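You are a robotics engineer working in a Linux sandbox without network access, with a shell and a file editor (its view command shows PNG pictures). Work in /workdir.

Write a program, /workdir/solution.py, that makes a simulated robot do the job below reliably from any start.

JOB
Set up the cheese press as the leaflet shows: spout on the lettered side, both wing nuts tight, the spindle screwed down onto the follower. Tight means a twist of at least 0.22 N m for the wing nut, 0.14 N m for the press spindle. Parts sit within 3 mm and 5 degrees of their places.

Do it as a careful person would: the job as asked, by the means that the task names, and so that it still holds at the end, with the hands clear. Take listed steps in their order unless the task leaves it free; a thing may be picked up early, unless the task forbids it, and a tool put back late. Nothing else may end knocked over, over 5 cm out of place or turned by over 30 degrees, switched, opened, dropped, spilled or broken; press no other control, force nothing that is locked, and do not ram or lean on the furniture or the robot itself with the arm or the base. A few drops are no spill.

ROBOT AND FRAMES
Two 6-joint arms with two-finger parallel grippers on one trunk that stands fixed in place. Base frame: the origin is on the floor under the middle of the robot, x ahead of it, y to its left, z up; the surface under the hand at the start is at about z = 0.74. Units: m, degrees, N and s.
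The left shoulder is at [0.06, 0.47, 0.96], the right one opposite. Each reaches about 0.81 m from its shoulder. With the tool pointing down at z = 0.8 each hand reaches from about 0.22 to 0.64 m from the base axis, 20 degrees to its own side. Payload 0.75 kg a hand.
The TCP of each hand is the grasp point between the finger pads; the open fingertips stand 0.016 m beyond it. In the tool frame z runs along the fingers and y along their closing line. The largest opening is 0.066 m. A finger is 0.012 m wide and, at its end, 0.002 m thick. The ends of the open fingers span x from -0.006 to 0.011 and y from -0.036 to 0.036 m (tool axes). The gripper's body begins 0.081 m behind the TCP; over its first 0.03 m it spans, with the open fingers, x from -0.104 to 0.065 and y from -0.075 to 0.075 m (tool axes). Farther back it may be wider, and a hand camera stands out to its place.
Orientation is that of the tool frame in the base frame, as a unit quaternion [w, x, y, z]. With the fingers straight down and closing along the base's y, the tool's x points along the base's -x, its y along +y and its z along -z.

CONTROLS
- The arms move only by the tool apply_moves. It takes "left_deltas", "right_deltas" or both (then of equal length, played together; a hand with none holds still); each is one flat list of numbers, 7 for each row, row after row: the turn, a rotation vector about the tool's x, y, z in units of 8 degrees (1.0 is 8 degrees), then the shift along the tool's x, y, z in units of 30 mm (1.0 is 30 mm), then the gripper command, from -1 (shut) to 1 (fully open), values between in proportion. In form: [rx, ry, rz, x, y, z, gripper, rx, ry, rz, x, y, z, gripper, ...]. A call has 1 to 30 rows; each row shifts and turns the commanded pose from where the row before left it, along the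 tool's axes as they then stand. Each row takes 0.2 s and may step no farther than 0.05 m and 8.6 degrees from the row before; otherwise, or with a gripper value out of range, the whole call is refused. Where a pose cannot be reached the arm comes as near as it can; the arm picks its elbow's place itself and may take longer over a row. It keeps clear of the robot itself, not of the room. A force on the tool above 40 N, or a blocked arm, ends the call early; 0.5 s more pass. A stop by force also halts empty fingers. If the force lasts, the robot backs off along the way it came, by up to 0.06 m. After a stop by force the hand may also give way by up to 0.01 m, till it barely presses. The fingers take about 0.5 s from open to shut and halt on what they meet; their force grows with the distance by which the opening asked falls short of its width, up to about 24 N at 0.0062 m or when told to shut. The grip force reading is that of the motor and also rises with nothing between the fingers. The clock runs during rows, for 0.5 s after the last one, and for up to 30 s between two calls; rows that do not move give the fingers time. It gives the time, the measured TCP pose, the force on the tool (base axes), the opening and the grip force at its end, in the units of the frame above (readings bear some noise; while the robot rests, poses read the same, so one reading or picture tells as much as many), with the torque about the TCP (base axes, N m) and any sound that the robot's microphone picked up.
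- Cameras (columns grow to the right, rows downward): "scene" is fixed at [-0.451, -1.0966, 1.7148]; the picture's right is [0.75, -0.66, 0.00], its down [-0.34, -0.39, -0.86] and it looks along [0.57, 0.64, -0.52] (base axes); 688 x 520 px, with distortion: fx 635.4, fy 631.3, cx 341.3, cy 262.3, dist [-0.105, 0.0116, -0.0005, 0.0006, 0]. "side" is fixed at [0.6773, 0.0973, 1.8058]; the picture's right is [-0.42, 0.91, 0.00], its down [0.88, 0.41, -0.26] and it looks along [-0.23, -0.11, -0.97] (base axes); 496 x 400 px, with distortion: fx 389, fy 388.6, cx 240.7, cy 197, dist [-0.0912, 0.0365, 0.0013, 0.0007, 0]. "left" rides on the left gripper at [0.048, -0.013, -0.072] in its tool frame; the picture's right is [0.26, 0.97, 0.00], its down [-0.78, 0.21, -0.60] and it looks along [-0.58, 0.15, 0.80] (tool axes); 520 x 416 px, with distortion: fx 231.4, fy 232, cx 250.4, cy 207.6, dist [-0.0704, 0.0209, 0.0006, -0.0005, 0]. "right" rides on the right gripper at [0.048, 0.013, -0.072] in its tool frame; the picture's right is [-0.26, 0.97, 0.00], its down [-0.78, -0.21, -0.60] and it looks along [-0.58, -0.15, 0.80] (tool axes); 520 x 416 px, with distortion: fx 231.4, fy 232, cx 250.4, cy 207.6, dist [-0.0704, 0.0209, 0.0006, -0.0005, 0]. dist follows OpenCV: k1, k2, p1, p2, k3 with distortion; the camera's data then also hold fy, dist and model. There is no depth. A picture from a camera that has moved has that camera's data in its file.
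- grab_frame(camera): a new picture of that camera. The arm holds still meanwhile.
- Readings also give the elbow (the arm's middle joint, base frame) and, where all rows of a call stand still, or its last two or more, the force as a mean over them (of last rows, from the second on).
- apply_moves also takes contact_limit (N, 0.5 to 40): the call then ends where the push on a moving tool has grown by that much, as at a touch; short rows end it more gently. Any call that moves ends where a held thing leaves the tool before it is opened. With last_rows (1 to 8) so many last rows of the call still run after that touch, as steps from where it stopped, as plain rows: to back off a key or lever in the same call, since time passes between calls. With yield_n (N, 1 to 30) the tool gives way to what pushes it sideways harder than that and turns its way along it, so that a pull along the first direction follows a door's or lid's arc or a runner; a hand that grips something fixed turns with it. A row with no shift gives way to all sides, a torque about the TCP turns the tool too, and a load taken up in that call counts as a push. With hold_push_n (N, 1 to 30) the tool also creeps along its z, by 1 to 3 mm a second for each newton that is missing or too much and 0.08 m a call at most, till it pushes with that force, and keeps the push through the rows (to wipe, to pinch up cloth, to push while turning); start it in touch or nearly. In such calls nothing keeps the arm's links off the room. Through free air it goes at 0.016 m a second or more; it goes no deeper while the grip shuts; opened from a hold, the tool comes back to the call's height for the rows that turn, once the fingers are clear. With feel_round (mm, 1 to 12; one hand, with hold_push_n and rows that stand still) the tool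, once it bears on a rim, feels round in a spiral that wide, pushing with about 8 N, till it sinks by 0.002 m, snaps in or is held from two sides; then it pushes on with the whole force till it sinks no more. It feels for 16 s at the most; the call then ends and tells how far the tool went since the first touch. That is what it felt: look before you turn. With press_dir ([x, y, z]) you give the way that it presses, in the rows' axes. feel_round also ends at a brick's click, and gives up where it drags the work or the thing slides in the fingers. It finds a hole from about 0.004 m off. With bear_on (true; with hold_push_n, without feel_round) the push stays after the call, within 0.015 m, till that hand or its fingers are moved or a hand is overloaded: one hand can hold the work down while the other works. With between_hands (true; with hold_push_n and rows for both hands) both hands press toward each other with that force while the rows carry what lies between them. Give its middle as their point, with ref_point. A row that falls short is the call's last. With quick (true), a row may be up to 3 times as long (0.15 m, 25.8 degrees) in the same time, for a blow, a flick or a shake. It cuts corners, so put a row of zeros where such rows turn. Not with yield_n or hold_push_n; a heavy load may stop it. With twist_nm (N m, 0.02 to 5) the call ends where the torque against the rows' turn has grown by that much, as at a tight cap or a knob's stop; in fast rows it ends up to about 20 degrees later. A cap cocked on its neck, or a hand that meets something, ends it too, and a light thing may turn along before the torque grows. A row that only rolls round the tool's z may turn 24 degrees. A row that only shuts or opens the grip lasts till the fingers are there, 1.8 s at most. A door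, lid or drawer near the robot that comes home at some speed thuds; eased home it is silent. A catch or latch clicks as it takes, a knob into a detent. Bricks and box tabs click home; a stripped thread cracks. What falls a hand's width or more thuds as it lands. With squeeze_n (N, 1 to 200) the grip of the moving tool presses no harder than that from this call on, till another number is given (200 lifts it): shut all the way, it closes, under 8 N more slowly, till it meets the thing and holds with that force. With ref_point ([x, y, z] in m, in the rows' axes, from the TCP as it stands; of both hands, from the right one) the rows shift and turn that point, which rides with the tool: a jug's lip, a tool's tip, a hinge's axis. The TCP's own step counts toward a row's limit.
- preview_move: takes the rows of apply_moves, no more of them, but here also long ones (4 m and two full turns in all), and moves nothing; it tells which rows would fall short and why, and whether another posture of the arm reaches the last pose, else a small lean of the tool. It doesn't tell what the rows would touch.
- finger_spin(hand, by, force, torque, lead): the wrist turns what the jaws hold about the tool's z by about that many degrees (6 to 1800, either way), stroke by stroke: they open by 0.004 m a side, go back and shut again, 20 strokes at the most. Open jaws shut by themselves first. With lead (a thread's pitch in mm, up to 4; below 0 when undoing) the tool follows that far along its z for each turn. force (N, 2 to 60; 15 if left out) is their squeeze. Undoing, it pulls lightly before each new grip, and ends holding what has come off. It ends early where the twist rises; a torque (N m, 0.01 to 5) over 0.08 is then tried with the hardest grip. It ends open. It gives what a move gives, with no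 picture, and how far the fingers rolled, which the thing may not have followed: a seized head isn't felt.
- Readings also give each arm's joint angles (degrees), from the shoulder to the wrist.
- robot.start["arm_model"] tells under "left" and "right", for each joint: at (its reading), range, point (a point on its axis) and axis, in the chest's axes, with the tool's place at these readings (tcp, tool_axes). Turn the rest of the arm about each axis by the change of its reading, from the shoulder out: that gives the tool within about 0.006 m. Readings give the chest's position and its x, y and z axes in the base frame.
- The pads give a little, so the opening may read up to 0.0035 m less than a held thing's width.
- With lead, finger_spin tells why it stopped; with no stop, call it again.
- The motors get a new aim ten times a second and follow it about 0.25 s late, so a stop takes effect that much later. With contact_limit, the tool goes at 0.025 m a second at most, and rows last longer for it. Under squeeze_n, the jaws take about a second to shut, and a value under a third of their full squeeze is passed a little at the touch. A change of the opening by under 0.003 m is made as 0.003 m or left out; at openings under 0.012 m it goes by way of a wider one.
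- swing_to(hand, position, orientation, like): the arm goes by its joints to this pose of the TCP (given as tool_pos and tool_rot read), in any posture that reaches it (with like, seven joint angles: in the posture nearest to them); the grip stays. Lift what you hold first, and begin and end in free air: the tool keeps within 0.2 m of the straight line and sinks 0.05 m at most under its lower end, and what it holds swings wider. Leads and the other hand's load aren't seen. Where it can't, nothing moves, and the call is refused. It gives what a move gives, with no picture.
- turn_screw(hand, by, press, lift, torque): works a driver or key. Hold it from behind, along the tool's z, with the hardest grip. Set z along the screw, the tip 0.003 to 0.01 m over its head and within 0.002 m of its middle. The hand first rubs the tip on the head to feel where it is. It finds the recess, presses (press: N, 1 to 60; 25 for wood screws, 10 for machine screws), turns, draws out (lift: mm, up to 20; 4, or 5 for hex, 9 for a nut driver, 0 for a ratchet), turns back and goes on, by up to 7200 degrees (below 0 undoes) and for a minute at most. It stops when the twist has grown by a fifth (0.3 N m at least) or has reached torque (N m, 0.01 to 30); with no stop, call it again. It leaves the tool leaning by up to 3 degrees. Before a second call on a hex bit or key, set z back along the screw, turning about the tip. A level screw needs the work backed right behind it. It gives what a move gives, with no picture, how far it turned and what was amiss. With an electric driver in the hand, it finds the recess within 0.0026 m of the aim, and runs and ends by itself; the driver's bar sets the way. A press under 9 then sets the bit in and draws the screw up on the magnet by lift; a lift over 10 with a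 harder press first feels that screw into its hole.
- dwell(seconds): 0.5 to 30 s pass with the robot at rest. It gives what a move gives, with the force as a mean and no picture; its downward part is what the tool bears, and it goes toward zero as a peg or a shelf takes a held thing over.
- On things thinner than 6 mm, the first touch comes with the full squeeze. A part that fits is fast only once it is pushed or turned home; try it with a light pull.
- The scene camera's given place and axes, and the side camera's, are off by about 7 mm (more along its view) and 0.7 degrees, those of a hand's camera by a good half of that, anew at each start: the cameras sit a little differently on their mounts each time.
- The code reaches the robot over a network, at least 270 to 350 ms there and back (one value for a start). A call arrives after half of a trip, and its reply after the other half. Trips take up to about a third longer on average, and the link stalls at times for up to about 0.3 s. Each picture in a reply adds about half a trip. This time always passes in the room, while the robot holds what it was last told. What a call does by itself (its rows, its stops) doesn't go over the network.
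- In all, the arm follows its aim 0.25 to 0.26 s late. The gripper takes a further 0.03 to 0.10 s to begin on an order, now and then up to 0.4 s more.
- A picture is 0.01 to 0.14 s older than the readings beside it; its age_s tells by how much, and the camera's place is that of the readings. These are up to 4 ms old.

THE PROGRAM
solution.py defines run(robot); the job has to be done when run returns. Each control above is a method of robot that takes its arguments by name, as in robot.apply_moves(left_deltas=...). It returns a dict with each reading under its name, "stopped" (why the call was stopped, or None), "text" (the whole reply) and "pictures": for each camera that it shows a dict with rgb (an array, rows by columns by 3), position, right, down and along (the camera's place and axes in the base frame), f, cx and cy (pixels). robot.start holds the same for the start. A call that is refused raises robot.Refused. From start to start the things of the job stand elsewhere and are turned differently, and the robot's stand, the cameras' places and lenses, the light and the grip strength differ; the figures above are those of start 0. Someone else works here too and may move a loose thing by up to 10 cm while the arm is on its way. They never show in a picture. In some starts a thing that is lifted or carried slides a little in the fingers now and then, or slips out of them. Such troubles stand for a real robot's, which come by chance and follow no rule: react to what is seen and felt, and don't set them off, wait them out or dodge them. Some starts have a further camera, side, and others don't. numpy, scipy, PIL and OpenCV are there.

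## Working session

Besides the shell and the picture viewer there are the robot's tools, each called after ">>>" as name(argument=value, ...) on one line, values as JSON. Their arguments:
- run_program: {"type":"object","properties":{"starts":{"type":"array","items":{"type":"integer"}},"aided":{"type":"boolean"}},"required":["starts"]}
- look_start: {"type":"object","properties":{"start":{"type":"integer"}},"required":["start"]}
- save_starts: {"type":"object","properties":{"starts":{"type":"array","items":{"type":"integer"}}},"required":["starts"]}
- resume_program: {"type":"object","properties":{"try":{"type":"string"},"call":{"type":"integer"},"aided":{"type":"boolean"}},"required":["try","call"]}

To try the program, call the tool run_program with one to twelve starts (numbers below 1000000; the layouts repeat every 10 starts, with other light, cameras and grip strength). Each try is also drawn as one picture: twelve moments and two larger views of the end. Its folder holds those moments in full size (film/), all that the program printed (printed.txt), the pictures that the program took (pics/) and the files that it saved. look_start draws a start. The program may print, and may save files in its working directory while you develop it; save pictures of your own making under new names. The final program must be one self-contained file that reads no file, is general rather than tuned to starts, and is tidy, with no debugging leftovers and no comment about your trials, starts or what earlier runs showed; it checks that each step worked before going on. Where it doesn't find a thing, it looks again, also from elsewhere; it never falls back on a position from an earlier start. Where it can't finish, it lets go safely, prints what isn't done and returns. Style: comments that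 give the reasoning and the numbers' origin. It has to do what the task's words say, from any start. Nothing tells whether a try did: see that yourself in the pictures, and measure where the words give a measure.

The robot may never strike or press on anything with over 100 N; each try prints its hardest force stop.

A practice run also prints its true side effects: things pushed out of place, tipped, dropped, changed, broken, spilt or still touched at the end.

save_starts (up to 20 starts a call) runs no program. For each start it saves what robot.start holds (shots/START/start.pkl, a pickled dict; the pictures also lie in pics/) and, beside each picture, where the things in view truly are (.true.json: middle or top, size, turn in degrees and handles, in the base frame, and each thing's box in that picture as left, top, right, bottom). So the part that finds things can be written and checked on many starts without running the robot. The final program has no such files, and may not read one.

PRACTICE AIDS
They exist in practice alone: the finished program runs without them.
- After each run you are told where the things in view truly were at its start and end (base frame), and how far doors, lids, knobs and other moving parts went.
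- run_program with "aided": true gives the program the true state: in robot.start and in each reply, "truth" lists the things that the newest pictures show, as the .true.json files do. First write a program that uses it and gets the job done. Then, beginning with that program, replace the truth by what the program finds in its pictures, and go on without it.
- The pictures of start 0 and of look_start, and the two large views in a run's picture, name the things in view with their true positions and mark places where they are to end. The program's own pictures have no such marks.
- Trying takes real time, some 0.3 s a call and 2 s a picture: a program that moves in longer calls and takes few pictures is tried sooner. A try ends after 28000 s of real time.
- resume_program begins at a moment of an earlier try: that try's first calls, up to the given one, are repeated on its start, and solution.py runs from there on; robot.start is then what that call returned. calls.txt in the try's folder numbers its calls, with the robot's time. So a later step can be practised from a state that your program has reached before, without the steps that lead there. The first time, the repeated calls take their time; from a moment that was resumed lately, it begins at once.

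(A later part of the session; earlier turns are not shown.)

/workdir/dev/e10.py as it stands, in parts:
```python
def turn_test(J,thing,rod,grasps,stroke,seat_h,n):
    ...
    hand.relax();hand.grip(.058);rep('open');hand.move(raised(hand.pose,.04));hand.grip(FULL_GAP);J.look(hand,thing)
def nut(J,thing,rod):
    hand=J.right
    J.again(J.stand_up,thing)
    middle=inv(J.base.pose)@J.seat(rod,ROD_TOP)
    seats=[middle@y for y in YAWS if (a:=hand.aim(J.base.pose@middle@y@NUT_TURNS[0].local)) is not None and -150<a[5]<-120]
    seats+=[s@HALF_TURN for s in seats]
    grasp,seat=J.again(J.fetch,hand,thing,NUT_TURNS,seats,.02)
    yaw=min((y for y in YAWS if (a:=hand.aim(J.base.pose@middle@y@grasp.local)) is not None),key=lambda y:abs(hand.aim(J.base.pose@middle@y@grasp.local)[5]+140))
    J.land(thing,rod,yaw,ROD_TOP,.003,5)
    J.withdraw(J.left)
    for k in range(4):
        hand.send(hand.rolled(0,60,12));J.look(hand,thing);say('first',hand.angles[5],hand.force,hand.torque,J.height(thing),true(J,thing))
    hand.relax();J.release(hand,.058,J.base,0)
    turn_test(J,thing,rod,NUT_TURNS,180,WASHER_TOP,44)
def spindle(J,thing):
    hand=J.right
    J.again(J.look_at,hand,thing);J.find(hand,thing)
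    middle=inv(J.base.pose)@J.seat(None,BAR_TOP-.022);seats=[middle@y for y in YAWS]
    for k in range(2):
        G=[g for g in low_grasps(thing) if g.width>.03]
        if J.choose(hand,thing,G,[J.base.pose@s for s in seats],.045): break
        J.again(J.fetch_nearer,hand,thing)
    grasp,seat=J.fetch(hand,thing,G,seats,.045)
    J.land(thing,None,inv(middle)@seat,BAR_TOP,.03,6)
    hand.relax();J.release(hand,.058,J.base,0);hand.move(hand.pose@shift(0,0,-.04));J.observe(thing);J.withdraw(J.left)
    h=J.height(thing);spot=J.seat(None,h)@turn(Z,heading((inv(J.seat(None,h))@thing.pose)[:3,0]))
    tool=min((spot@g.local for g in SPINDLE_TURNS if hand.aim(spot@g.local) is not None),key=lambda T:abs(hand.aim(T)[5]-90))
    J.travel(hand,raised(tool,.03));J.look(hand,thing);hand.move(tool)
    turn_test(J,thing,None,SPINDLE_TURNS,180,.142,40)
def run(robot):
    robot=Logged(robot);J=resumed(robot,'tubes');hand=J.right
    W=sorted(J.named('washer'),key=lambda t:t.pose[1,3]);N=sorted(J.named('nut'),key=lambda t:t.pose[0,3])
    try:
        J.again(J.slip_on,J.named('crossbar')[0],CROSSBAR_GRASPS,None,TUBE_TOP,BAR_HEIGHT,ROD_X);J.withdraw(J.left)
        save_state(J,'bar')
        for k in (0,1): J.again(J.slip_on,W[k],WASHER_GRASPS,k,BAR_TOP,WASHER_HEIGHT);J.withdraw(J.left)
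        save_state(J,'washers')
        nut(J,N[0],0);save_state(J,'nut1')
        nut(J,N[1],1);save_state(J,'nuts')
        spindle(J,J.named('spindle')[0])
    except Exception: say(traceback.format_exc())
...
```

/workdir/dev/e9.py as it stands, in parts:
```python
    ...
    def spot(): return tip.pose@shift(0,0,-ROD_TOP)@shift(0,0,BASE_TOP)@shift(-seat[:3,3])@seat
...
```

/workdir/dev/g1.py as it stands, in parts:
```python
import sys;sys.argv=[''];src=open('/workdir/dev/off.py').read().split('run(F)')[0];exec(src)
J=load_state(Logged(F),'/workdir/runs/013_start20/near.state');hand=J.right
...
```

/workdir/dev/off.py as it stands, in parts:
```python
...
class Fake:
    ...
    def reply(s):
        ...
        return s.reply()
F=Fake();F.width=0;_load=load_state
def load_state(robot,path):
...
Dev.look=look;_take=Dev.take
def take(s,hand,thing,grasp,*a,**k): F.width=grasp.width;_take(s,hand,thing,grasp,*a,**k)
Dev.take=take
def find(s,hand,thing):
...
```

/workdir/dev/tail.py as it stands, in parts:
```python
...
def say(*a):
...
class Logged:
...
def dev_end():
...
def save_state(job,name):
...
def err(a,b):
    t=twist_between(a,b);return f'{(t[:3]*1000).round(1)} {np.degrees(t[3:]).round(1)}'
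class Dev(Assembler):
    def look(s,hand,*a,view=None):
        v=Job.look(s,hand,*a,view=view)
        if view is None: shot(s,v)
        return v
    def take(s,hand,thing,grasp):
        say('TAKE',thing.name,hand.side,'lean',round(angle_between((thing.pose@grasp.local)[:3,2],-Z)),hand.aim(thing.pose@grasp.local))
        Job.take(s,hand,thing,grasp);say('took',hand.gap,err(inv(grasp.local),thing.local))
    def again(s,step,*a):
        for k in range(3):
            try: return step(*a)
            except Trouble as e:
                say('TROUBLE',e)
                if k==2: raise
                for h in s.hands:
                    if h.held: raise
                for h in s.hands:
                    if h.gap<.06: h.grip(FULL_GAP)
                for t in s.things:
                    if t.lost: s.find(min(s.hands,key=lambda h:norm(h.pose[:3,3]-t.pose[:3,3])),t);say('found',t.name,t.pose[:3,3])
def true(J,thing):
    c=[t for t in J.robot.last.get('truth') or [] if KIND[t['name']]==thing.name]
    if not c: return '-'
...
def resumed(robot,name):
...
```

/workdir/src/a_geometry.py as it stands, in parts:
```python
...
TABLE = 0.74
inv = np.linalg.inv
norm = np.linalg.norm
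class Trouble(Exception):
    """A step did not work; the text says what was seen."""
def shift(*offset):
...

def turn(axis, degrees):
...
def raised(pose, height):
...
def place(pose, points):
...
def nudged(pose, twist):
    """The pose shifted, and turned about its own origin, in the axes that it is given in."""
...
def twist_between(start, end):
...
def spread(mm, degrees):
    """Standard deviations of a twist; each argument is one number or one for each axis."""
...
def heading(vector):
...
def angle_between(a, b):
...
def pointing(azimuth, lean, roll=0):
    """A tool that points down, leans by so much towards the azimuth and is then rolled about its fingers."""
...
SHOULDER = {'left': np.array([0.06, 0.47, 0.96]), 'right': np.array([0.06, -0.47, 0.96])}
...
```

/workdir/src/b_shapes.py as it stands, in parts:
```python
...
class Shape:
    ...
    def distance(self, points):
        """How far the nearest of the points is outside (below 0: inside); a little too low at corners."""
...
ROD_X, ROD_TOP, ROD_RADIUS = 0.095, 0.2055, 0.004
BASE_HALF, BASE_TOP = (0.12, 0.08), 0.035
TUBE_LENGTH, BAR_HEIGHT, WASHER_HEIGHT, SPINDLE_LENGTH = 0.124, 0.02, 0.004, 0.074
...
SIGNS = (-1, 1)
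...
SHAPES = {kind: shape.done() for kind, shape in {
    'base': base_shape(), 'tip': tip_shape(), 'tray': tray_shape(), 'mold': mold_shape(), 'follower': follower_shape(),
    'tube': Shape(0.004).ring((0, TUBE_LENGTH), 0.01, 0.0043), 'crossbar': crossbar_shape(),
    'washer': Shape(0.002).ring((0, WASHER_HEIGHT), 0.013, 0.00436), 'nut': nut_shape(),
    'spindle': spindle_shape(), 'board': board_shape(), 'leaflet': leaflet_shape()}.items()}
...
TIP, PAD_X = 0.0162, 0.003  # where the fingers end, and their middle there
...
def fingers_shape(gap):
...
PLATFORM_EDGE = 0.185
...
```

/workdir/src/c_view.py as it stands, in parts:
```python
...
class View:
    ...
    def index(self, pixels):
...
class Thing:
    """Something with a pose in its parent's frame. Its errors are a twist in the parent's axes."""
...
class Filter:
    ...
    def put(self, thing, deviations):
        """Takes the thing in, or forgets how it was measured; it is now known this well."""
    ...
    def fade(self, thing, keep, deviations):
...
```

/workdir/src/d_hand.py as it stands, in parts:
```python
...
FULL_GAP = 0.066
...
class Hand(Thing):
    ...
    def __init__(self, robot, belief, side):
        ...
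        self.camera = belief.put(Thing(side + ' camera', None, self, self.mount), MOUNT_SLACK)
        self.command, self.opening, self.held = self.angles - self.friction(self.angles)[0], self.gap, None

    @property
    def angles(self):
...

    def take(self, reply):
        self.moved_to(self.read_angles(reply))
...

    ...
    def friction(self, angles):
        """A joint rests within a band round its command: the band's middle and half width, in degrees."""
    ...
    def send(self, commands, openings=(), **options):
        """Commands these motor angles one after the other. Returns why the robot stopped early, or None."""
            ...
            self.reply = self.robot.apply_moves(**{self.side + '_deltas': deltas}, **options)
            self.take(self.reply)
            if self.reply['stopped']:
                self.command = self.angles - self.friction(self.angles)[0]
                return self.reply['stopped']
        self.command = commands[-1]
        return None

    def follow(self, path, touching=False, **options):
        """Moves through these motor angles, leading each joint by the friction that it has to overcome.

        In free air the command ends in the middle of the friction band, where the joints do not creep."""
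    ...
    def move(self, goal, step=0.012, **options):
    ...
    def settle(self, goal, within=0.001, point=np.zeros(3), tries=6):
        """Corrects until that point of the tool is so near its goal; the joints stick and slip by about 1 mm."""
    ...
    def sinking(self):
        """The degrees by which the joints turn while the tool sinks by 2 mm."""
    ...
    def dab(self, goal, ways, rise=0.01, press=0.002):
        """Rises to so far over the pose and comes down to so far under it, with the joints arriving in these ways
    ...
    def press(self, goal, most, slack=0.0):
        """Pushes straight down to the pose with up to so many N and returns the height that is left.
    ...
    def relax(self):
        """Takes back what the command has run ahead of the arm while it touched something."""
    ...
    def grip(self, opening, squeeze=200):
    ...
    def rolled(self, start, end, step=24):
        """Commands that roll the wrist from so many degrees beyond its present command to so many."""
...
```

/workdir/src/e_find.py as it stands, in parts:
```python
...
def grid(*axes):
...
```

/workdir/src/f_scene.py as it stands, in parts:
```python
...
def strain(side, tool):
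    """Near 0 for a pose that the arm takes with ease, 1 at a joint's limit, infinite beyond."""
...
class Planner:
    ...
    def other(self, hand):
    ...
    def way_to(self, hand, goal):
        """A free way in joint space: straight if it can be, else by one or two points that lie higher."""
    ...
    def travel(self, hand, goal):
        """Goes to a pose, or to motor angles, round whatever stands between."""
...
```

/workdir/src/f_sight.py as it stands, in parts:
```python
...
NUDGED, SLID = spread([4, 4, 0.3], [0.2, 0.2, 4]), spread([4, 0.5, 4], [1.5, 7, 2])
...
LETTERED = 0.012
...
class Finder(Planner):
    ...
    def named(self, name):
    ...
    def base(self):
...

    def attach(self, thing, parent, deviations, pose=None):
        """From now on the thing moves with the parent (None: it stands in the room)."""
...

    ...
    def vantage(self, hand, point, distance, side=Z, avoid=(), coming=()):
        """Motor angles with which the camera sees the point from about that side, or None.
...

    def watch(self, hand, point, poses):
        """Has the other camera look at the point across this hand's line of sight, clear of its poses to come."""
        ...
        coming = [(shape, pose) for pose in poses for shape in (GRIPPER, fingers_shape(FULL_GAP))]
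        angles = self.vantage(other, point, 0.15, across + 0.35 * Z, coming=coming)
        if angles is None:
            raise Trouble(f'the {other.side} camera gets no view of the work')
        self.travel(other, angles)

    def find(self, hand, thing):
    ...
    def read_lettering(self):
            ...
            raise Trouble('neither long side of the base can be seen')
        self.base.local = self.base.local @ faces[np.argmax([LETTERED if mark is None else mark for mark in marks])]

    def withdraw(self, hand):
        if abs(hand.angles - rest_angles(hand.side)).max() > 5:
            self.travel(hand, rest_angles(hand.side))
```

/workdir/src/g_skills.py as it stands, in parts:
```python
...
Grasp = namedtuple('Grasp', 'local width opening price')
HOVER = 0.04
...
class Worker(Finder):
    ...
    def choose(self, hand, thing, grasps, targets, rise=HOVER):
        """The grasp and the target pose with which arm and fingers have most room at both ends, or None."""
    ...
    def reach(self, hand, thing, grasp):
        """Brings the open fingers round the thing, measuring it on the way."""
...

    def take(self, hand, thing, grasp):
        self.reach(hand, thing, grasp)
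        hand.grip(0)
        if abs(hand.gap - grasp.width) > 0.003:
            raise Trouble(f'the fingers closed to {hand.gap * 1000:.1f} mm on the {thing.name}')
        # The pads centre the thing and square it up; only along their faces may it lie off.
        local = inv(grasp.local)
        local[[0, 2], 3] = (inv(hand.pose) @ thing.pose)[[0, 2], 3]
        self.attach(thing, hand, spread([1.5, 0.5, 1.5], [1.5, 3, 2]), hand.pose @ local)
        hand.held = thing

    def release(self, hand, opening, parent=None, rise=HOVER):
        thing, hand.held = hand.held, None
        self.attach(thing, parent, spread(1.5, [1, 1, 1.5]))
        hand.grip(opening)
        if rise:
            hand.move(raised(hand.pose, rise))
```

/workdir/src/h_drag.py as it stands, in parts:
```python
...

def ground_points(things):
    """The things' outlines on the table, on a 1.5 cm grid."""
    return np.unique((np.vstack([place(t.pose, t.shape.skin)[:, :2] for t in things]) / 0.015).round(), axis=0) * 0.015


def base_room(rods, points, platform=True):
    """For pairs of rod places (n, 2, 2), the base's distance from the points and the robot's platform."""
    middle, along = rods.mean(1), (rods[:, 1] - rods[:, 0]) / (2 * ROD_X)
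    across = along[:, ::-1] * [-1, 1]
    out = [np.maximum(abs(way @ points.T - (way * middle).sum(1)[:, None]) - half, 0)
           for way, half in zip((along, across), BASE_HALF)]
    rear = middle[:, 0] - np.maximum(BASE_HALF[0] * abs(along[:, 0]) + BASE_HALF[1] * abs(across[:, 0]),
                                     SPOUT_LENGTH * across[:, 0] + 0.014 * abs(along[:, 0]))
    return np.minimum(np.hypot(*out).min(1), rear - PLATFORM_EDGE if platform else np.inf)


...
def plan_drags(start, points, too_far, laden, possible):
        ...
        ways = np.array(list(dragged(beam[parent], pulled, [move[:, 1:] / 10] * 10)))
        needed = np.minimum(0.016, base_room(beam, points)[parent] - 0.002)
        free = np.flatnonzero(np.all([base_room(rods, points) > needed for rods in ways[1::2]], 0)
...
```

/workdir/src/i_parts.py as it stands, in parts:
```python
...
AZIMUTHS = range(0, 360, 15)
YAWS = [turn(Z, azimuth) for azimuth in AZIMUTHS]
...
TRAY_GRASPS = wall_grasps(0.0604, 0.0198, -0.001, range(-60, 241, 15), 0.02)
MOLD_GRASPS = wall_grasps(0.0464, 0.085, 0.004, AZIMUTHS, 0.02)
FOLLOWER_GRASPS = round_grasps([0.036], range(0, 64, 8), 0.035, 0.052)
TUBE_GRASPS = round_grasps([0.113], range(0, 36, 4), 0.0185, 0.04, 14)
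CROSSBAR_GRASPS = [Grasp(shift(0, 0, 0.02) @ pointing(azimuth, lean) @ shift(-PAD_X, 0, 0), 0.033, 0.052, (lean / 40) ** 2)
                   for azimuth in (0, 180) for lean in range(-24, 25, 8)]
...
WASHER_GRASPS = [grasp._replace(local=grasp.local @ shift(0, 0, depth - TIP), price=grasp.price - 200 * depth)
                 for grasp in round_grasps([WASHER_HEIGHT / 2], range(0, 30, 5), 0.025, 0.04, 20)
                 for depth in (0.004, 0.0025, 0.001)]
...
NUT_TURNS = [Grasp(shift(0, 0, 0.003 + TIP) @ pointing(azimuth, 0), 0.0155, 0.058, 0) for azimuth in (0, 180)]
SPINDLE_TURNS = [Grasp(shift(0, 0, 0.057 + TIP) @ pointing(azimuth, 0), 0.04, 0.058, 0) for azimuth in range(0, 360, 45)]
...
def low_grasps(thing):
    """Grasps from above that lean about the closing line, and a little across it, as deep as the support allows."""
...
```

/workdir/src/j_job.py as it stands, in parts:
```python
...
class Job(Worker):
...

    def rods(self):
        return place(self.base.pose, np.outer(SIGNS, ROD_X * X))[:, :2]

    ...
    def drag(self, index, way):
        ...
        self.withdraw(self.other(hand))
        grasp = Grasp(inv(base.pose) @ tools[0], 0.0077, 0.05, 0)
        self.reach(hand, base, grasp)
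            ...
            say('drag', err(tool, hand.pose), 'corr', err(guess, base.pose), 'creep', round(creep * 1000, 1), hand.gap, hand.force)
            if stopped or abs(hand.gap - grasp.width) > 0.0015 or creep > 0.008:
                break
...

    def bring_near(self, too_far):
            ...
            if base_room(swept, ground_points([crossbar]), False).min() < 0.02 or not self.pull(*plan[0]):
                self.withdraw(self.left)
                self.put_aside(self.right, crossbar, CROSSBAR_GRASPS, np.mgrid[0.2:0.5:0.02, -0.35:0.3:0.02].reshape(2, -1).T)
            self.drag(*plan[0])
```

```bash
cd /workdir; python3 - <<'E'
p='src/h_drag.py';s=open(p).read()
old=s[s.index("def ground_points"):s.index("def base_room")]
new='''def ground_points(things):
    """Points along the things' outlines on the table, a centimetre apart, and a few inside."""
    points = []
    for thing in things:
        skin = place(thing.pose, thing.shape.skin)[:, :2]
        corners = skin[np.resize(hull := ConvexHull(skin).vertices, len(hull) + 1)]
        along = np.r_[0, np.cumsum(norm(np.diff(corners, axis=0), axis=1))]
        outline = np.array([np.interp(np.arange(0, along[-1], 0.01), along, axis) for axis in corners.T]).T
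        points += [outline, (outline[::6] + outline.mean(0)) / 2]
    return np.vstack(points)


'''
s=s.replace(old,new)
s=s.replace("needed = np.minimum(0.016, base_room(beam, points)[parent] - 0.002)","needed = np.clip(base_room(beam, points)[parent] - 0.0005, 0.002, 0.018)")
open(p,'w').write(s+'\n\n')

p='src/j_job.py';s=open(p).read()
drag=s[s.index("    def rods(self):"):]
drag=drag.replace("Grasp(inv(base.pose) @ tools[0], 0.0077, 0.05, 0)","Grasp(inv(base.pose) @ tools[0], 2 * ROD_RADIUS, 0.05, 0)")
drag=drag.replace("abs(hand.gap - grasp.width) > 0.0015 or","not 0.003 < hand.gap < 0.011 or")
drag=drag.replace("""                self.withdraw(self.left)
                self.put_aside(self.right, crossbar, CROSSBAR_GRASPS, np.mgrid[0.2:0.5:0.02, -0.35:0.3:0.02].reshape(2, -1).T)
""","""                self.put_aside(crossbar, CROSSBAR_GRASPS)
""")
new='''# ------------------------------------------------------- moving things on the table

# The part of the table that the base is to be brought to.
WORKPLACE = grid(np.arange(0.2, 0.49, 0.02), np.arange(-0.33, 0.2, 0.02))


class Mover(Worker):
    """Gets things to where the arms can work with them."""

    def free_spots(self, hand, thing, poses):
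        """The thing, turned as in these poses, at the places on the table near the hand that have most room."""
        others = [other for other in self.things if other is not thing]
        near = cKDTree(np.vstack([ground_points(others), *[WORKPLACE] * (thing.name == 'crossbar')]))
        places = grid(np.arange(0.26, 0.55, 0.02), np.arange(-0.64, 0.65, 0.02))
        places = places[abs(norm(places - SHOULDER[hand.side][:2], axis=1) - 0.4) < 0.08]
        spots = []
        for pose in poses:
            skin = place(pose, thing.shape.skin)
            pose = shift(*-place(pose, thing.shape.middle)[:2], TABLE - skin[:, 2].min()) @ pose
            outlines = places[:, None] + place(pose, thing.shape.skin[::len(skin) // 30])[:, :2]
            rooms = np.min([near.query(outlines)[0], outlines[..., 0] - PLATFORM_EDGE, 0.7 - abs(outlines[..., 1])], (0, 2))
            rooms = np.minimum(rooms, 0.1) - 0.03 * norm(places - thing.pose[:2, 3], axis=1)
            spots += [(rooms[k], shift(*places[k], 0) @ pose) for k in np.argsort(-rooms)[:9:4]]
        most = max(room for room, _ in spots)
        return [pose for room, pose in spots if room > most - 0.025]

    def put_down(self, hand, target):
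        """Lowers the held thing till it or a fingertip meets the table, and lets go."""
        thing = hand.held
        self.travel(hand, raised(target, HOVER) @ inv(thing.local))
        self.look(hand, thing)
        tool = target @ inv(thing.local)
        lowest = place(tool, fingers_shape(round(hand.grasp.opening, 3)).skin)[:, 2].min()
        hand.move(raised(tool, max(0, TABLE - lowest) - 0.002), 0.005, touching=True)
        hand.relax()
        say('down', err(target, thing.pose), hand.force, true(self, thing))
        self.release(hand)
        hand.grip(FULL_GAP)
        self.find(hand, thing)
        say('found', round(angle_between(thing.pose[:3, 2], Z)), thing.pose[:3, 3], true(self, thing))

    def carry(self, hand, thing, grasps, targets):
        """Moves the thing to one of these places on the table. Returns False if no grasp serves."""
        choice = self.choose(hand, thing, grasps, targets)
        if choice:
            self.withdraw(self.other(hand))
            self.take(hand, thing, choice[0])
            self.put_down(hand, choice[1])
        return bool(choice)

    def put_aside(self, thing, grasps, poses=YAWS[::2]):
        for hand in self.nearest_hands(thing):
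            if self.carry(hand, thing, grasps, self.free_spots(hand, thing, poses)):
                return
        raise Trouble(f'no grasp for the {thing.name}')

    def turn_outwards(self, thing):
        """Lays a thing that is too far or turned the wrong way down near the right arm, its foot pointing away."""
        spots = [spot for spot in self.free_spots(self.right, thing, [yaw @ thing.pose for yaw in YAWS])
                 if angle_between(-spot[:3, 2] * [1, 1, 0], (spot[:3, 3] - SHOULDER['right']) * [1, 1, 0]) < 50]
        if not self.carry(self.right, thing, low_grasps(thing), spots):
            raise Trouble(f'no grasp for the {thing.name}')

    def stand_up(self, nut):
        """A nut that is let go within 25 degrees of upright falls onto its foot; it tips over from about 40."""
        hand = self.right
        for _ in range(5):
            if angle_between(nut.pose[:3, 2], Z) < 20:
                return
            spots = self.free_spots(hand, nut, [yaw @ turn(X, tilt) for tilt in (0, 12, -12, 24, -24) for yaw in YAWS[::2]])
            if not self.carry(hand, nut, [grasp for grasp in low_grasps(nut) if grasp.width > 0.04], spots):
                self.turn_outwards(nut)
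        raise Trouble('the nut does not stand up')

'''
open(p,'w').write(new+drag.rstrip()+'\n\n\n')

p='src/g_skills.py';s=open(p).read()
s=s[:s.index("    def take(self")]+'''    def take(self, hand, thing, grasp):
        """Picks the thing up, and sees how it sits in the fingers."""
        self.reach(hand, thing, grasp)
        hand.grip(0)
        if not max(grasp.width - 0.004, 0.001) < hand.gap < grasp.width + 0.003:
            thing.lost = True
            raise Trouble(f'the fingers closed to {hand.gap * 1000:.1f} mm on the {thing.name}')
        # The pads centre the thing and square it up; only along their faces may it lie off.
        local = inv(grasp.local)
        local[[0, 2], 3] = (inv(hand.pose) @ thing.pose)[[0, 2], 3]
        self.attach(thing, hand, spread([1.5, 0.5, 1.5], [1.5, 3, 2]), hand.pose @ local)
        hand.held, hand.grasp = thing, grasp._replace(width=hand.gap)
        hand.move(raised(hand.pose, HOVER))
        self.look(hand, thing)

    def release(self, hand, parent=None, rise=HOVER):
        thing, hand.held = hand.held, None
        self.attach(thing, parent, spread(1.5, [1, 1, 1.5]))
        hand.grip(hand.grasp.opening)
        if rise:
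            hand.move(raised(hand.pose, rise))


'''
open(p,'w').write(s)

p='src/d_hand.py';s=open(p).read()
s=s.replace("""        self.command, self.opening, self.held = self.angles - self.friction(self.angles)[0], self.gap, None
""","""        self.command, self.opening = self.angles - self.friction(self.angles)[0], self.gap
        self.held = self.grasp = None
""")
s=s.replace("""            self.take(self.reply)
            if self.reply['stopped']:
                self.command = self.angles - self.friction(self.angles)[0]
                return self.reply['stopped']
        self.command = commands[-1]
        return None
""","""            self.take(self.reply)
            stopped = self.reply['stopped']
            self.command = self.angles - self.friction(self.angles)[0] if stopped else commands[first:first + 30][-1]
            if self.held and self.gap < self.grasp.width / 2:
                self.held.lost = True
                raise Trouble(f'the {self.held.name} slipped out of the fingers')
            if stopped:
                return stopped
        return None
""")
open(p,'w').write(s)

p='src/f_sight.py';s=open(p).read()
s=s.replace('''    def attach(self''','''    def nearest_hands(self, thing):
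        return sorted(self.hands, key=lambda hand: norm(thing.pose[:3, 3] - SHOULDER[hand.side]))

    def attach(self''')
s=s.replace('''    def watch(self, hand, point, poses):''','''    def watch(self, hand, point, distance, poses):''')
s=s.replace('''        angles = self.vantage(other, point, 0.15, across + 0.35 * Z, coming=coming)
        if angles is None:
            raise Trouble(f'the {other.side} camera gets no view of the work')
        self.travel(other, angles)
''','''        angles = self.vantage(other, point, distance, across + (3 * distance - 0.1) * Z, coming=coming)
        if angles is None or not self.way_to(other, angles):
            return self.withdraw(other)
        self.travel(other, angles)
''')
s=s.replace('''        self.base.local = self.base.local @ faces[np.argmax([LETTERED if mark is None else mark for mark in marks])]
''','''        self.base.local = self.base.local @ faces[np.argmax([LETTERED if mark is None else mark for mark in marks])]
        self.tips = [self.belief.put(Thing('tip', SHAPES['tip'], self.base, shift(sign * ROD_X, 0, ROD_TOP)),
                                     spread([0.7, 0.7, 0.3], 0.05)) for sign in SIGNS]
''')
open(p,'w').write(s)
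E
cat > src/k_press.py <<'E'
# ---------------------------------------------------------------- assembling

# Heights over the table at which the parts sit. The tray's floor is 3.5 mm thick, and the follower lies on the curd.
MOLD_FOOT, CURD_TOP = 0.0385, 0.097
TUBE_TOP = BASE_TOP + TUBE_LENGTH
BAR_TOP = TUBE_TOP + BAR_HEIGHT
WASHER_TOP = BAR_TOP + WASHER_HEIGHT
# A hole finds its rod from 1.3 mm off. Where a part looks centred and does not go on, these aims are tried next.
STRAIGHT = np.zeros(6)
SEARCH = [STRAIGHT] + [np.r_[place(turn(Z, angle), radius * X), 0, 0, 0]
                       for radius, step in ((0.0013, 72), (0.0024, 45)) for angle in range(0, 360, step)]
FINGERTIPS = shift(PAD_X, 0, TIP)
# How far from its middle a part has something that has to be turned rightly: the bar's holes, the tray's spout.
SPANS = {'crossbar': ROD_X, 'tray': 0.03}


class Landing:
    """Brings a held thing down over its seat again and again, and learns by how much the arm has to aim off."""

    def __init__(self, job, hand, seat, mouth, distance):
        """The seat is a function that gives the pose at a height. The other camera watches from that distance."""
        self.job, self.hand, self.thing, self.seat = job, hand, hand.held, seat
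        self.span, self.allowance = SPANS.get(self.thing.name, 0), np.zeros(6)
        job.travel(hand, self.tool(mouth + 0.022))
        job.look(hand, self.thing)
        job.watch(hand, seat(mouth)[:3, 3], distance, [self.tool(mouth + height) for height in (0.04, -0.02, -0.06)])
        job.look(job.other(hand), self.thing)
        hand.move(self.tool(mouth + 0.012))
        job.observe(hand, self.thing)
        self.ways = np.sign(hand.sinking())

    def tool(self, height, twist=STRAIGHT):
        return nudged(self.seat(height), twist) @ inv(self.thing.local)

    def centre(self, height, within, aim=STRAIGHT, rise=0.01, tries=8):
        """Dabs down to that height till the thing is so near the aim, or has found its way in deeper."""
        for _ in range(tries):
            self.hand.dab(self.tool(height, aim + self.allowance), self.ways, rise)
            self.job.observe(self.hand, self.thing)
            miss = twist_between(nudged(self.seat(height), aim), self.thing.pose) * [1, 1, 0, 0, 0, self.span > 0]
            say('peck', err(self.seat(height), self.thing.pose))
            self.allowance -= 0.75 * miss
            if norm(miss[:2]) + self.span * abs(miss[5]) < within:
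                break

    def enter(self, mouth, depth, force):
        """Presses a thing with a close fit on by so much."""
        for aim in SEARCH:
            self.centre(mouth, 0.0011, aim)
            self.hand.press(self.tool(mouth - depth - 0.002), force)
            self.job.observe(self.hand, self.thing)
            say('pressed', err(self.seat(mouth), self.thing.pose))
            if self.job.height(self.thing) < mouth - min(0.7 * depth, 0.0045):
                return
            self.hand.relax()
        raise Trouble(f'the {self.thing.name} does not go into its place')


class Assembler(Mover):
    """Puts the parts on the base."""

    def seat(self, rod, height):
        """The pose at this height over the table on one rod (0 or 1), or midway between both (None).

        It goes by the rods' tips, which the pictures show together with the part."""
        tips = np.array([tip.pose[:3, 3] for tip in self.tips])
        pose = self.base.pose @ turn(Z, heading((tips[1] - tips[0]) @ self.base.pose[:3, :3]))
        pose[:3, 3] = tips.mean(0) if rod is None else tips[rod]
        return pose @ shift(0, 0, height - ROD_TOP)

    def height(self, thing):
        return (inv(self.seat(None, 0)) @ thing.pose)[2, 3]

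    def observe(self, hand, thing):
        self.look(self.other(hand), thing)
        self.look(hand, thing)
        say('  at', thing.name, round(1000 * self.height(thing), 1), hand.force, hand.gap, true(self, thing))

    def fetch(self, hand, thing, grasps, seat, yaws, rise):
        """Picks the thing up so that it can be lowered by so much to the seat; returns by which yaw it is to be turned."""
        self.withdraw(self.other(hand))
        choice = self.choose(hand, thing, grasps, [seat @ yaw for yaw in yaws], rise)
        if choice is None:
            raise Trouble(f'no grasp for the {thing.name}')
        self.take(hand, thing, choice[0])
        return inv(seat) @ choice[1]

    def set_in(self, thing, grasps, yaws, height, mouth):
        """The left hand lowers a part with a loose fit into the middle of the base."""
        hand = self.left
        yaw = self.fetch(hand, thing, grasps, self.base.pose @ shift(0, 0, height), yaws, mouth - height + 0.025)
        landing = Landing(self, hand, lambda level: self.base.pose @ shift(0, 0, level) @ yaw, mouth, 0.2)
        landing.centre(mouth + 0.002, 0.0012, rise=0.008, tries=5)
        landing.centre(height, 0.0008, rise=0.008, tries=6)
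        hand.relax()
        self.release(hand, self.base)
        hand.grip(FULL_GAP)
        self.observe(hand, thing)
        miss = twist_between(shift(0, 0, height), thing.local)
        say('seated', thing.name, err(shift(0, 0, height), thing.local), true(self, thing))
        # Two thirds of what the task allows, which leaves a third for the error of the measurement.
        if norm(miss[:2]) > 0.002 or miss[2] > 0.003 or angle_between(thing.pose[:3, 2], Z) > 3.3 or (
                thing.name == 'tray' and abs(heading(thing.local[:3, 0])) > 3.3):
            raise Trouble(f'the {thing.name} sits {1000 * norm(miss[:3]):.1f} mm off')

    def push_home(self, thing, rod, height, top):
        """Pushes with the fingertips on the thing's top, beside its hole, till it sits at that height."""
        hand, start = self.right, self.height(thing)

        def tool(way, level):
            return raised(way, level + top) @ inv(FINGERTIPS)

        way = min([self.seat(rod, 0) @ pointing(azimuth, lean) for azimuth in AZIMUTHS for lean in (0, 5, 10, 15)],
                  key=lambda way: angle_between(way[:3, 2], -Z) / 15 + norm(twist_between(way, hand.pose)[3:])
                  + sum(strain(hand.side, tool(way, level)) for level in (start + 0.012, height)))
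        hand.grip(0.02 if rod is None else 0.012)
        hand.move(tool(way, start + 0.012))
        self.look(hand, thing)
        hand.settle(tool(way, start + 0.006), 0.0015)
        hand.dab(tool(way, start), np.sign(hand.sinking()), 0.006)
        left = hand.press(tool(way, height), 30, 0.003)
        hand.relax()
        self.attach(thing, self.base, spread([1, 1, 2], 1), raised(thing.pose, height + max(left, 0) - start))
        hand.move(raised(hand.pose, 0.06))
        hand.grip(FULL_GAP)
        self.observe(hand, thing)

    def is_on(self, thing, rod, mouth=ROD_TOP):
        off = inv(self.seat(rod, mouth)) @ thing.pose
        return thing.parent is self.base and norm(off[:2, 3]) < 0.004 and off[2, 3] < 0

    def slip_on(self, thing, grasps, rod, height, top):
        """Puts a tube, the crossbar or a washer on its rod or rods, where it is to sit at that height.

        They may sit tight, and slide in the pads from 13 N on; so the fingertips push them the rest of the way."""
        hand, end = self.right, max(height + 0.004, ROD_TOP - 0.018)
        if not self.is_on(thing, rod):
            yaw = self.fetch(hand, thing, grasps, self.seat(rod, end), YAWS[::12 if rod is None else 1], 0.04)
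            Landing(self, hand, lambda level: self.seat(rod, level) @ yaw, ROD_TOP, 0.15).enter(ROD_TOP, ROD_TOP - end, 10)
            hand.relax()
            self.release(hand, self.base, 0.034)
            self.belief.fade(thing, 1, spread([0, 0, 8], 0))
            self.observe(hand, thing)
        self.push_home(thing, rod, height, top)
        say('seated', thing.name, err(self.seat(rod, height), thing.pose), true(self, thing))
        if not self.is_on(thing, rod, height + 0.002):
            raise Trouble(f'the {thing.name} sits {1000 * (self.height(thing) - height):.1f} mm too high')


E
cat > src/l_run.py <<'E'
# --------------------------------------------------------------------- the job

class Job(Assembler):
    def recover(self):
        """Gets both hands empty and clear, and finds what has got lost."""
        for hand in self.hands:
            thing = hand.held
            if thing and not thing.lost:
                hand.relax()
                hand.move(raised(hand.pose, 0.03))
                poses = [yaw @ thing.pose for yaw in YAWS[::2]]
                spots = [spot for spot in self.free_spots(hand, thing, poses)
                         if max(strain(hand.side, raised(spot, h) @ inv(thing.local)) for h in (0, HOVER)) < np.inf]
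                self.put_down(hand, min(spots, key=lambda spot: strain(hand.side, spot @ inv(thing.local))))
            elif thing:
                hand.held = None
                self.attach(thing, None, NUDGED, raised(thing.pose, TABLE - thing.pose[2, 3]))
            if hand.gap < 0.06:
                hand.relax()
                hand.grip(hand.gap + 0.016)
                hand.move(raised(hand.pose, 0.03))
                hand.grip(FULL_GAP)
        for thing in self.things:
            if thing.lost:
                self.find(self.nearest_hands(thing)[0], thing)

    def insist(self, step, *arguments, tries=4):
        for left in reversed(range(tries)):
            try:
                return step(*arguments)
            except Trouble as trouble:
                say('TROUBLE', trouble)
                self.recover()
                if not left:
                    raise


E
sed -i 's/^class Dev(Assembler):/class Dev(Job):/' dev/tail.py
python3 - <<'E'
p='/workdir/dev/tail.py';s=open(p).read()
a=s.index("    def again(s");b=s.index("def true(J")
s=s[:a]+s[b:]
open(p,'w').write(s)
p='/workdir/dev/e10.py';s=open(p).read()
s=s[:s.index("def nut(J")]+'''def nut(J,thing,rod):
    hand=J.right
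    J.stand_up(thing)
    J.fetch(hand,thing,NUT_TURNS,J.seat(rod,ROD_TOP),YAWS,.02)
    yaw=min((y for y in YAWS if hand.aim(J.seat(rod,ROD_TOP)@y@inv(thing.local)) is not None),key=lambda y:abs(hand.aim(J.seat(rod,ROD_TOP)@y@inv(thing.local))[5]+140))
    Landing(J,hand,lambda h:J.seat(rod,h)@yaw,ROD_TOP,.15).enter(ROD_TOP,.003,5)
    J.withdraw(J.left)
    for k in range(4):
        hand.send(hand.rolled(0,60,12));J.look(hand,thing);say('first',hand.angles[5],hand.force,hand.torque,J.height(thing),true(J,thing))
    hand.relax();J.release(hand,J.base,0)
    turn_test(J,thing,rod,NUT_TURNS,180,WASHER_TOP,44)
def spindle(J,thing):
    hand=J.right
    J.find(hand,thing)
    seat=J.seat(None,BAR_TOP-.022)
    for k in range(2):
        G=[g for g in low_grasps(thing) if g.width>.03]
        if J.choose(hand,thing,G,[seat@y for y in YAWS],.045): break
        J.turn_outwards(thing)
    yaw=J.fetch(hand,thing,G,seat,YAWS,.045)
    Landing(J,hand,lambda h:J.seat(None,h)@yaw,BAR_TOP,.15).enter(BAR_TOP,.03,6)
    hand.relax();J.release(hand,J.base,0);hand.move(hand.pose@shift(0,0,-.04));J.observe(hand,thing);J.withdraw(J.left)
    h=J.height(thing);spot=J.seat(None,h)@turn(Z,heading((inv(J.seat(None,h))@thing.pose)[:3,0]))
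    tool=min((spot@g.local for g in SPINDLE_TURNS if hand.aim(spot@g.local) is not None),key=lambda T:abs(hand.aim(T)[5]-90))
    J.travel(hand,raised(tool,.03));J.look(hand,thing);hand.move(tool)
    turn_test(J,thing,None,SPINDLE_TURNS,180,.142,40)
def run(robot):
    robot=Logged(robot)
    J=resumed(robot,FROM) if FROM else Dev(robot)
    one=lambda n:J.named(n)[0]
    def first():
        J.insist(J.survey);J.insist(J.read_lettering)
    def pair(n,k): return sorted(J.named(n),key=lambda t:t.parent is not None and not J.is_on(t,k))[0]
    steps=[('survey',first),('nearleft',lambda:J.insist(J.bring_near,too_far_from_left)),
      ('tray',lambda:J.insist(J.set_in,one('tray'),TRAY_GRASPS,YAWS[:1],BASE_TOP,.048)),
      ('mold',lambda:J.insist(J.set_in,one('mold'),MOLD_GRASPS,YAWS,MOLD_FOOT,.0555)),
      ('filled',lambda:J.insist(J.set_in,one('follower'),FOLLOWER_GRASPS,YAWS,CURD_TOP,.1235)),
      ('near',lambda:J.insist(J.bring_near,too_far_from_right)),
      ('tube1',lambda:J.insist(J.slip_on,pair('tube',0),TUBE_GRASPS,0,BASE_TOP,TUBE_LENGTH)),
      ('tubes',lambda:J.insist(J.slip_on,pair('tube',1),TUBE_GRASPS,1,BASE_TOP,TUBE_LENGTH)),
      ('bar',lambda:J.insist(J.slip_on,one('crossbar'),CROSSBAR_GRASPS,None,TUBE_TOP,BAR_HEIGHT)),
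      ('washer1',lambda:J.insist(J.slip_on,pair('washer',0),WASHER_GRASPS,0,BAR_TOP,WASHER_HEIGHT)),
      ('washers',lambda:J.insist(J.slip_on,pair('washer',1),WASHER_GRASPS,1,BAR_TOP,WASHER_HEIGHT)),
      ('nut1',lambda:J.insist(nut,J,pair('nut',0),0,tries=2)),
      ('spindle',lambda:J.insist(spindle,J,one('spindle'),tries=2))]
    names=[n for n,_ in steps]
    try:
        for n,f in steps[names.index(FROM)+1 if FROM else 0:]:
            f();say('t',robot.t);save_state(J,n)
    except Exception: say(traceback.format_exc())
    dev_end()
FROM=os.environ.get('FROM','')
'''
open(p,'w').write(s)
p='/workdir/dev/off.py';s=open(p).read()
s=s.replace("F=Fake()","Hand.dab.__defaults__=(.01,-.006)\nF=Fake()")
s=s.replace("def take(s,hand,thing,grasp,*a,**k): F.width=grasp.width;","def take(s,hand,thing,grasp,*a,**k): F.width=grasp.width;")
open(p,'w').write(s)
E
sh dev/build.sh dev/e10.py; time FROM=survey STATE=/workdir/runs/013_start23/survey.state python3 dev/off.py 200000 | grep -v '  press\|  at \|stroke\|aimed\|height' | cut -c1-170 | head -90
```

```text
[0] plan [(0, array([ 0.527, -0.007])), (0, array([ 0.366, -0.019])), (0, array([0.358, 0.008]))]
[6] drag [1.8 0.8 7. ] [-0.3 -0.6  0.3] corr [0. 0. 0.] [0. 0. 0.] creep 0.2 0.0 [0 0 0]
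[9] plan [(1, array([ 0.591, -0.021])), (0, array([ 0.4  , -0.024])), (0, array([0.358, 0.018]))]
[10] TAKE crossbar right lean 0 [ 47.5483  26.8534 116.4974   3.6955  35.5239 -76.2241]
[16] took 0.033 [-0.  0.  0.] [ 0. -0. -0.]
[19] down [-5.   1.2 -9.4] [0.2 0.9 0. ] [0 0 0] -
[22] found 1 [ 0.475  -0.5788  0.7306] -
[29] drag [ 1.2 -0.  -6.4] [-0.5  0.2  0.4] corr [0. 0. 0.] [0. 0. 0.] creep 0.4 0.033 [0 0 0]
[32] plan [(0, array([ 0.382, -0.02 ])), (0, array([0.357, 0.006]))]
[40] drag [ 0.1 -1.1  6.9] [-0.3 -0.6  0.1] corr [0. 0. 0.] [0. 0. 0.] creep 0.1 0.033 [0 0 0]
[43] plan [(0, array([ 0.36 , -0.022])), (0, array([0.353, 0.003]))]
[49] drag [-1.  -0.9  6.4] [-0.4 -0.4 -0.1] corr [0. 0. 0.] [0. 0. 0.] creep 0.1 0.033 [0 0 0]
[52] plan [(0, array([ 0.412, -0.06 ])), (0, array([0.351, 0.006]))]
[58] drag [-0.2 -0.7  6.1] [-0.3 -0.6  0.1] corr [0. 0. 0.] [0. 0. 0.] creep 0.1 0.033 [0 0 0]
[61] plan [(0, array([ 0.404, -0.03 ])), (0, array([0.35 , 0.011]))]
[67] drag [-0.3 -0.5  5.8] [-0.3 -0.5  0.1] corr [0. 0. 0.] [0. 0. 0.] creep 0.1 0.033 [0 0 0]
[70] plan [(0, array([ 0.414, -0.031])), (0, array([0.36 , 0.012]))]
[78] drag [-2.   0.9  7.2] [ 0.5 -0.2  0.3] corr [0. 0. 0.] [0. 0. 0.] creep 0.4 0.033 [0 0 0]
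[81] plan [(1, array([ 0.483, -0.017])), (0, array([0.353, 0.005]))]
[89] drag [ 1.1 -0.1  7.2] [ 0.2 -0.4  0.4] corr [0. 0. 0.] [0. 0. 0.] creep 0.6 0.033 [0 0 0]
[92] plan [(0, array([0.348, 0.001]))]
[100] drag [-0.3 -0.7  5.4] [-0.3 -0.5  0.1] corr [0. 0. 0.] [0. 0. 0.] creep 0.1 0.033 [0 0 0]
[103] plan [(0, array([0.359, 0.017]))]
[109] drag [-0.4 -0.4  4.9] [-0.3 -0.5  0.1] corr [0. 0. 0.] [0. 0. 0.] creep 0.1 0.033 [0 0 0]
[112] plan [(0, array([0.359, 0.017]))]
[118] drag [-0.4 -0.7  4.8] [-0.4 -0.5  0.1] corr [0. 0. 0.] [0. 0. 0.] creep 0.1 0.033 [0 0 0]
[121] plan [(0, array([0.354, 0.018]))]
[127] drag [-0.4 -0.6  4.4] [-0.4 -0.5  0.1] corr [0. 0. 0.] [0. 0. 0.] creep 0.1 0.033 [0 0 0]
[130] t 0
[130] CHECKPOINT nearleft call 130
[130] TAKE tray left lean 0 [-42.8113  39.6641  89.99    -2.9793  51.684  120.4275]
[136] took 0.002 [ 0. -0.  0.] [-0.  0.  0.]
[141] peck [-3.5  2.5 -4. ] [ 0.6  0.8 -0.1]
[142] peck [ 0.1  1.3 -4. ] [0.6 0.8 0.1]
[143] peck [-1.9 -1.  -4.1] [ 0.6  0.8 -0.2]
[144] peck [ 1.4  1.1 -4.1] [0.6 0.8 0.2]
[145] peck [-1.6 -1.  -4.1] [ 0.6  0.8 -0.2]
[146] peck [ 1.4  1.3 -4.1] [0.6 0.8 0.2]
[147] peck [-1.6 -1.  -4.1] [ 0.6  0.8 -0.2]
[148] peck [ 1.5  1.1 -4.1] [0.6 0.8 0.2]
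[149] peck [-1.5 -1.  -4.1] [ 0.6  0.8 -0.2]
[150] peck [ 1.5  1.  -4.1] [0.6 0.8 0.2]
[151] peck [-1.5 -1.  -4.1] [ 0.6  0.8 -0.2]
[155] seated tray [-0.9 -1.6 -4.1] [ 0.2  1.  -0.2] -
[155] t 0
[155] CHECKPOINT tray call 155
[156] TAKE mold left lean 8 [ -9.9409  20.1109 112.0003   7.6169  50.1841 -98.6414]
[162] took 0.002 [ 0. -0. -0.] [-0.  0.  0.]
[167] peck [-1.5  3.5 -4.5] [0.9 0.5 0.1]
[168] peck [-1.3  0.2 -4.6] [0.9 0.5 0. ]
[169] peck [ 1.6  1.4 -4.6] [0.9 0.5 0.3]
[170] peck [-1.5 -1.  -4.6] [0.9 0.5 0. ]
[171] peck [ 1.5  1.1 -4.6] [0.9 0.5 0.3]
[172] peck [-1.8 -0.7 -4.6] [0.9 0.5 0. ]
[173] peck [ 1.5  1.1 -4.6] [0.9 0.5 0.3]
[174] peck [-1.5 -1.  -4.6] [0.9 0.5 0. ]
[175] peck [ 1.5  1.  -4.6] [0.9 0.5 0.3]
[176] peck [-1.5 -1.  -4.6] [0.9 0.5 0. ]
[177] peck [ 1.5  1.  -4.6] [0.9 0.5 0.3]
[181] seated mold [ 0.9  1.6 -4.6] [ 0.7  0.7 15.3] -
[181] t 0
[181] CHECKPOINT mold call 181
[182] TAKE follower left lean 32 [-8.426  58.3091 55.0096 -8.4336 36.4435 10.6977]
[188] took 0.035 [-0. -0. -0.] [-0. -0. -0.]
[193] peck [-2.1  1.2 -3.8] [0.5 0.8 0. ]
[194] peck [ 0.   0.7 -3.9] [0.5 0.8 0.1]
[195] peck [-1.9 -0.4 -3.9] [ 0.6  0.8 -0.1]
[196] peck [ 1.4  1.2 -3.9] [0.6 0.8 0.2]
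[197] peck [-1.6 -1.  -3.9] [ 0.6  0.8 -0.1]
[198] peck [ 1.5  1.1 -3.9] [0.6 0.8 0.2]
[199] peck [-1.5 -1.  -3.9] [ 0.6  0.8 -0.1]
[200] peck [ 1.5  1.  -3.9] [0.6 0.8 0.2]
[204] seated follower [ 0.9  1.6 -3.9] [  -1.3    0.4 -164.8] -
[204] t 0
[204] CHECKPOINT filled call 204
[204] plan [(0, array([0.428, 0.066])), (1, array([ 0.335, -0.023])), (1, array([ 0.322, -0.16 ]))]
[212] drag [-1.6  1.6  1.4] [-0.1  0.2 -0.1] corr [0. 0. 0.] [0. 0. 0.] creep 0.0 0.035 [0 0 0]
[215] plan [(1, array([ 0.316, -0.071])), (1, array([ 0.324, -0.261]))]
[222] drag [ 1.7 -0.5  6.3] [ 0.4 -0.6 -0.4] corr [0. 0. 0.] [0. 0. 0.] creep 0.0 0.035 [0 0 0]
[225] plan [(1, array([ 0.321, -0.019])), (1, array([ 0.31 , -0.149]))]
[231] drag [0.1 0.6 5.4] [ 0.3 -0.6 -0.2] corr [0. 0. 0.] [0. 0. 0.] creep 0.0 0.035 [0 0 0]
[234] plan [(0, array([0.348, 0.083])), (1, array([ 0.32 , -0.154]))]
[241] drag [ 0.4  0.2 -3.5] [ 0.1  0.2 -0.4] corr [0. 0. 0.] [0. 0. 0.] creep 0.3 0.035 [0 0 0]
[244] plan [(1, array([ 0.315, -0.036])), (1, array([ 0.32 , -0.225]))]
[251] drag [ 1.4 -0.5  5. ] [ 0.3 -0.6 -0.4] corr [0. 0. 0.] [0. 0. 0.] creep 0.5 0.035 [0 0 0]
[254] plan [(0, array([0.372, 0.067])), (1, array([ 0.322, -0.177]))]
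[261] drag [ 0.3  0.5 -3.8] [ 0.2  0.5 -0.1] corr [0. 0. 0.] [0. 0. 0.] creep 0.5 0.035 [0 0 0]
[264] plan [(1, array([ 0.323, -0.059])), (1, array([ 0.32 , -0.199]))]
[271] drag [ 1.3 -0.3  4.7] [ 0.4 -0.6 -0.4] corr [0. 0. 0.] [0. 0. 0.] creep 0.0 0.035 [0 0 0]
[274] plan [(1, array([ 0.323, -0.134]))]
real	2m0.805s
user	2m8.983s
sys	0m4.542s
```

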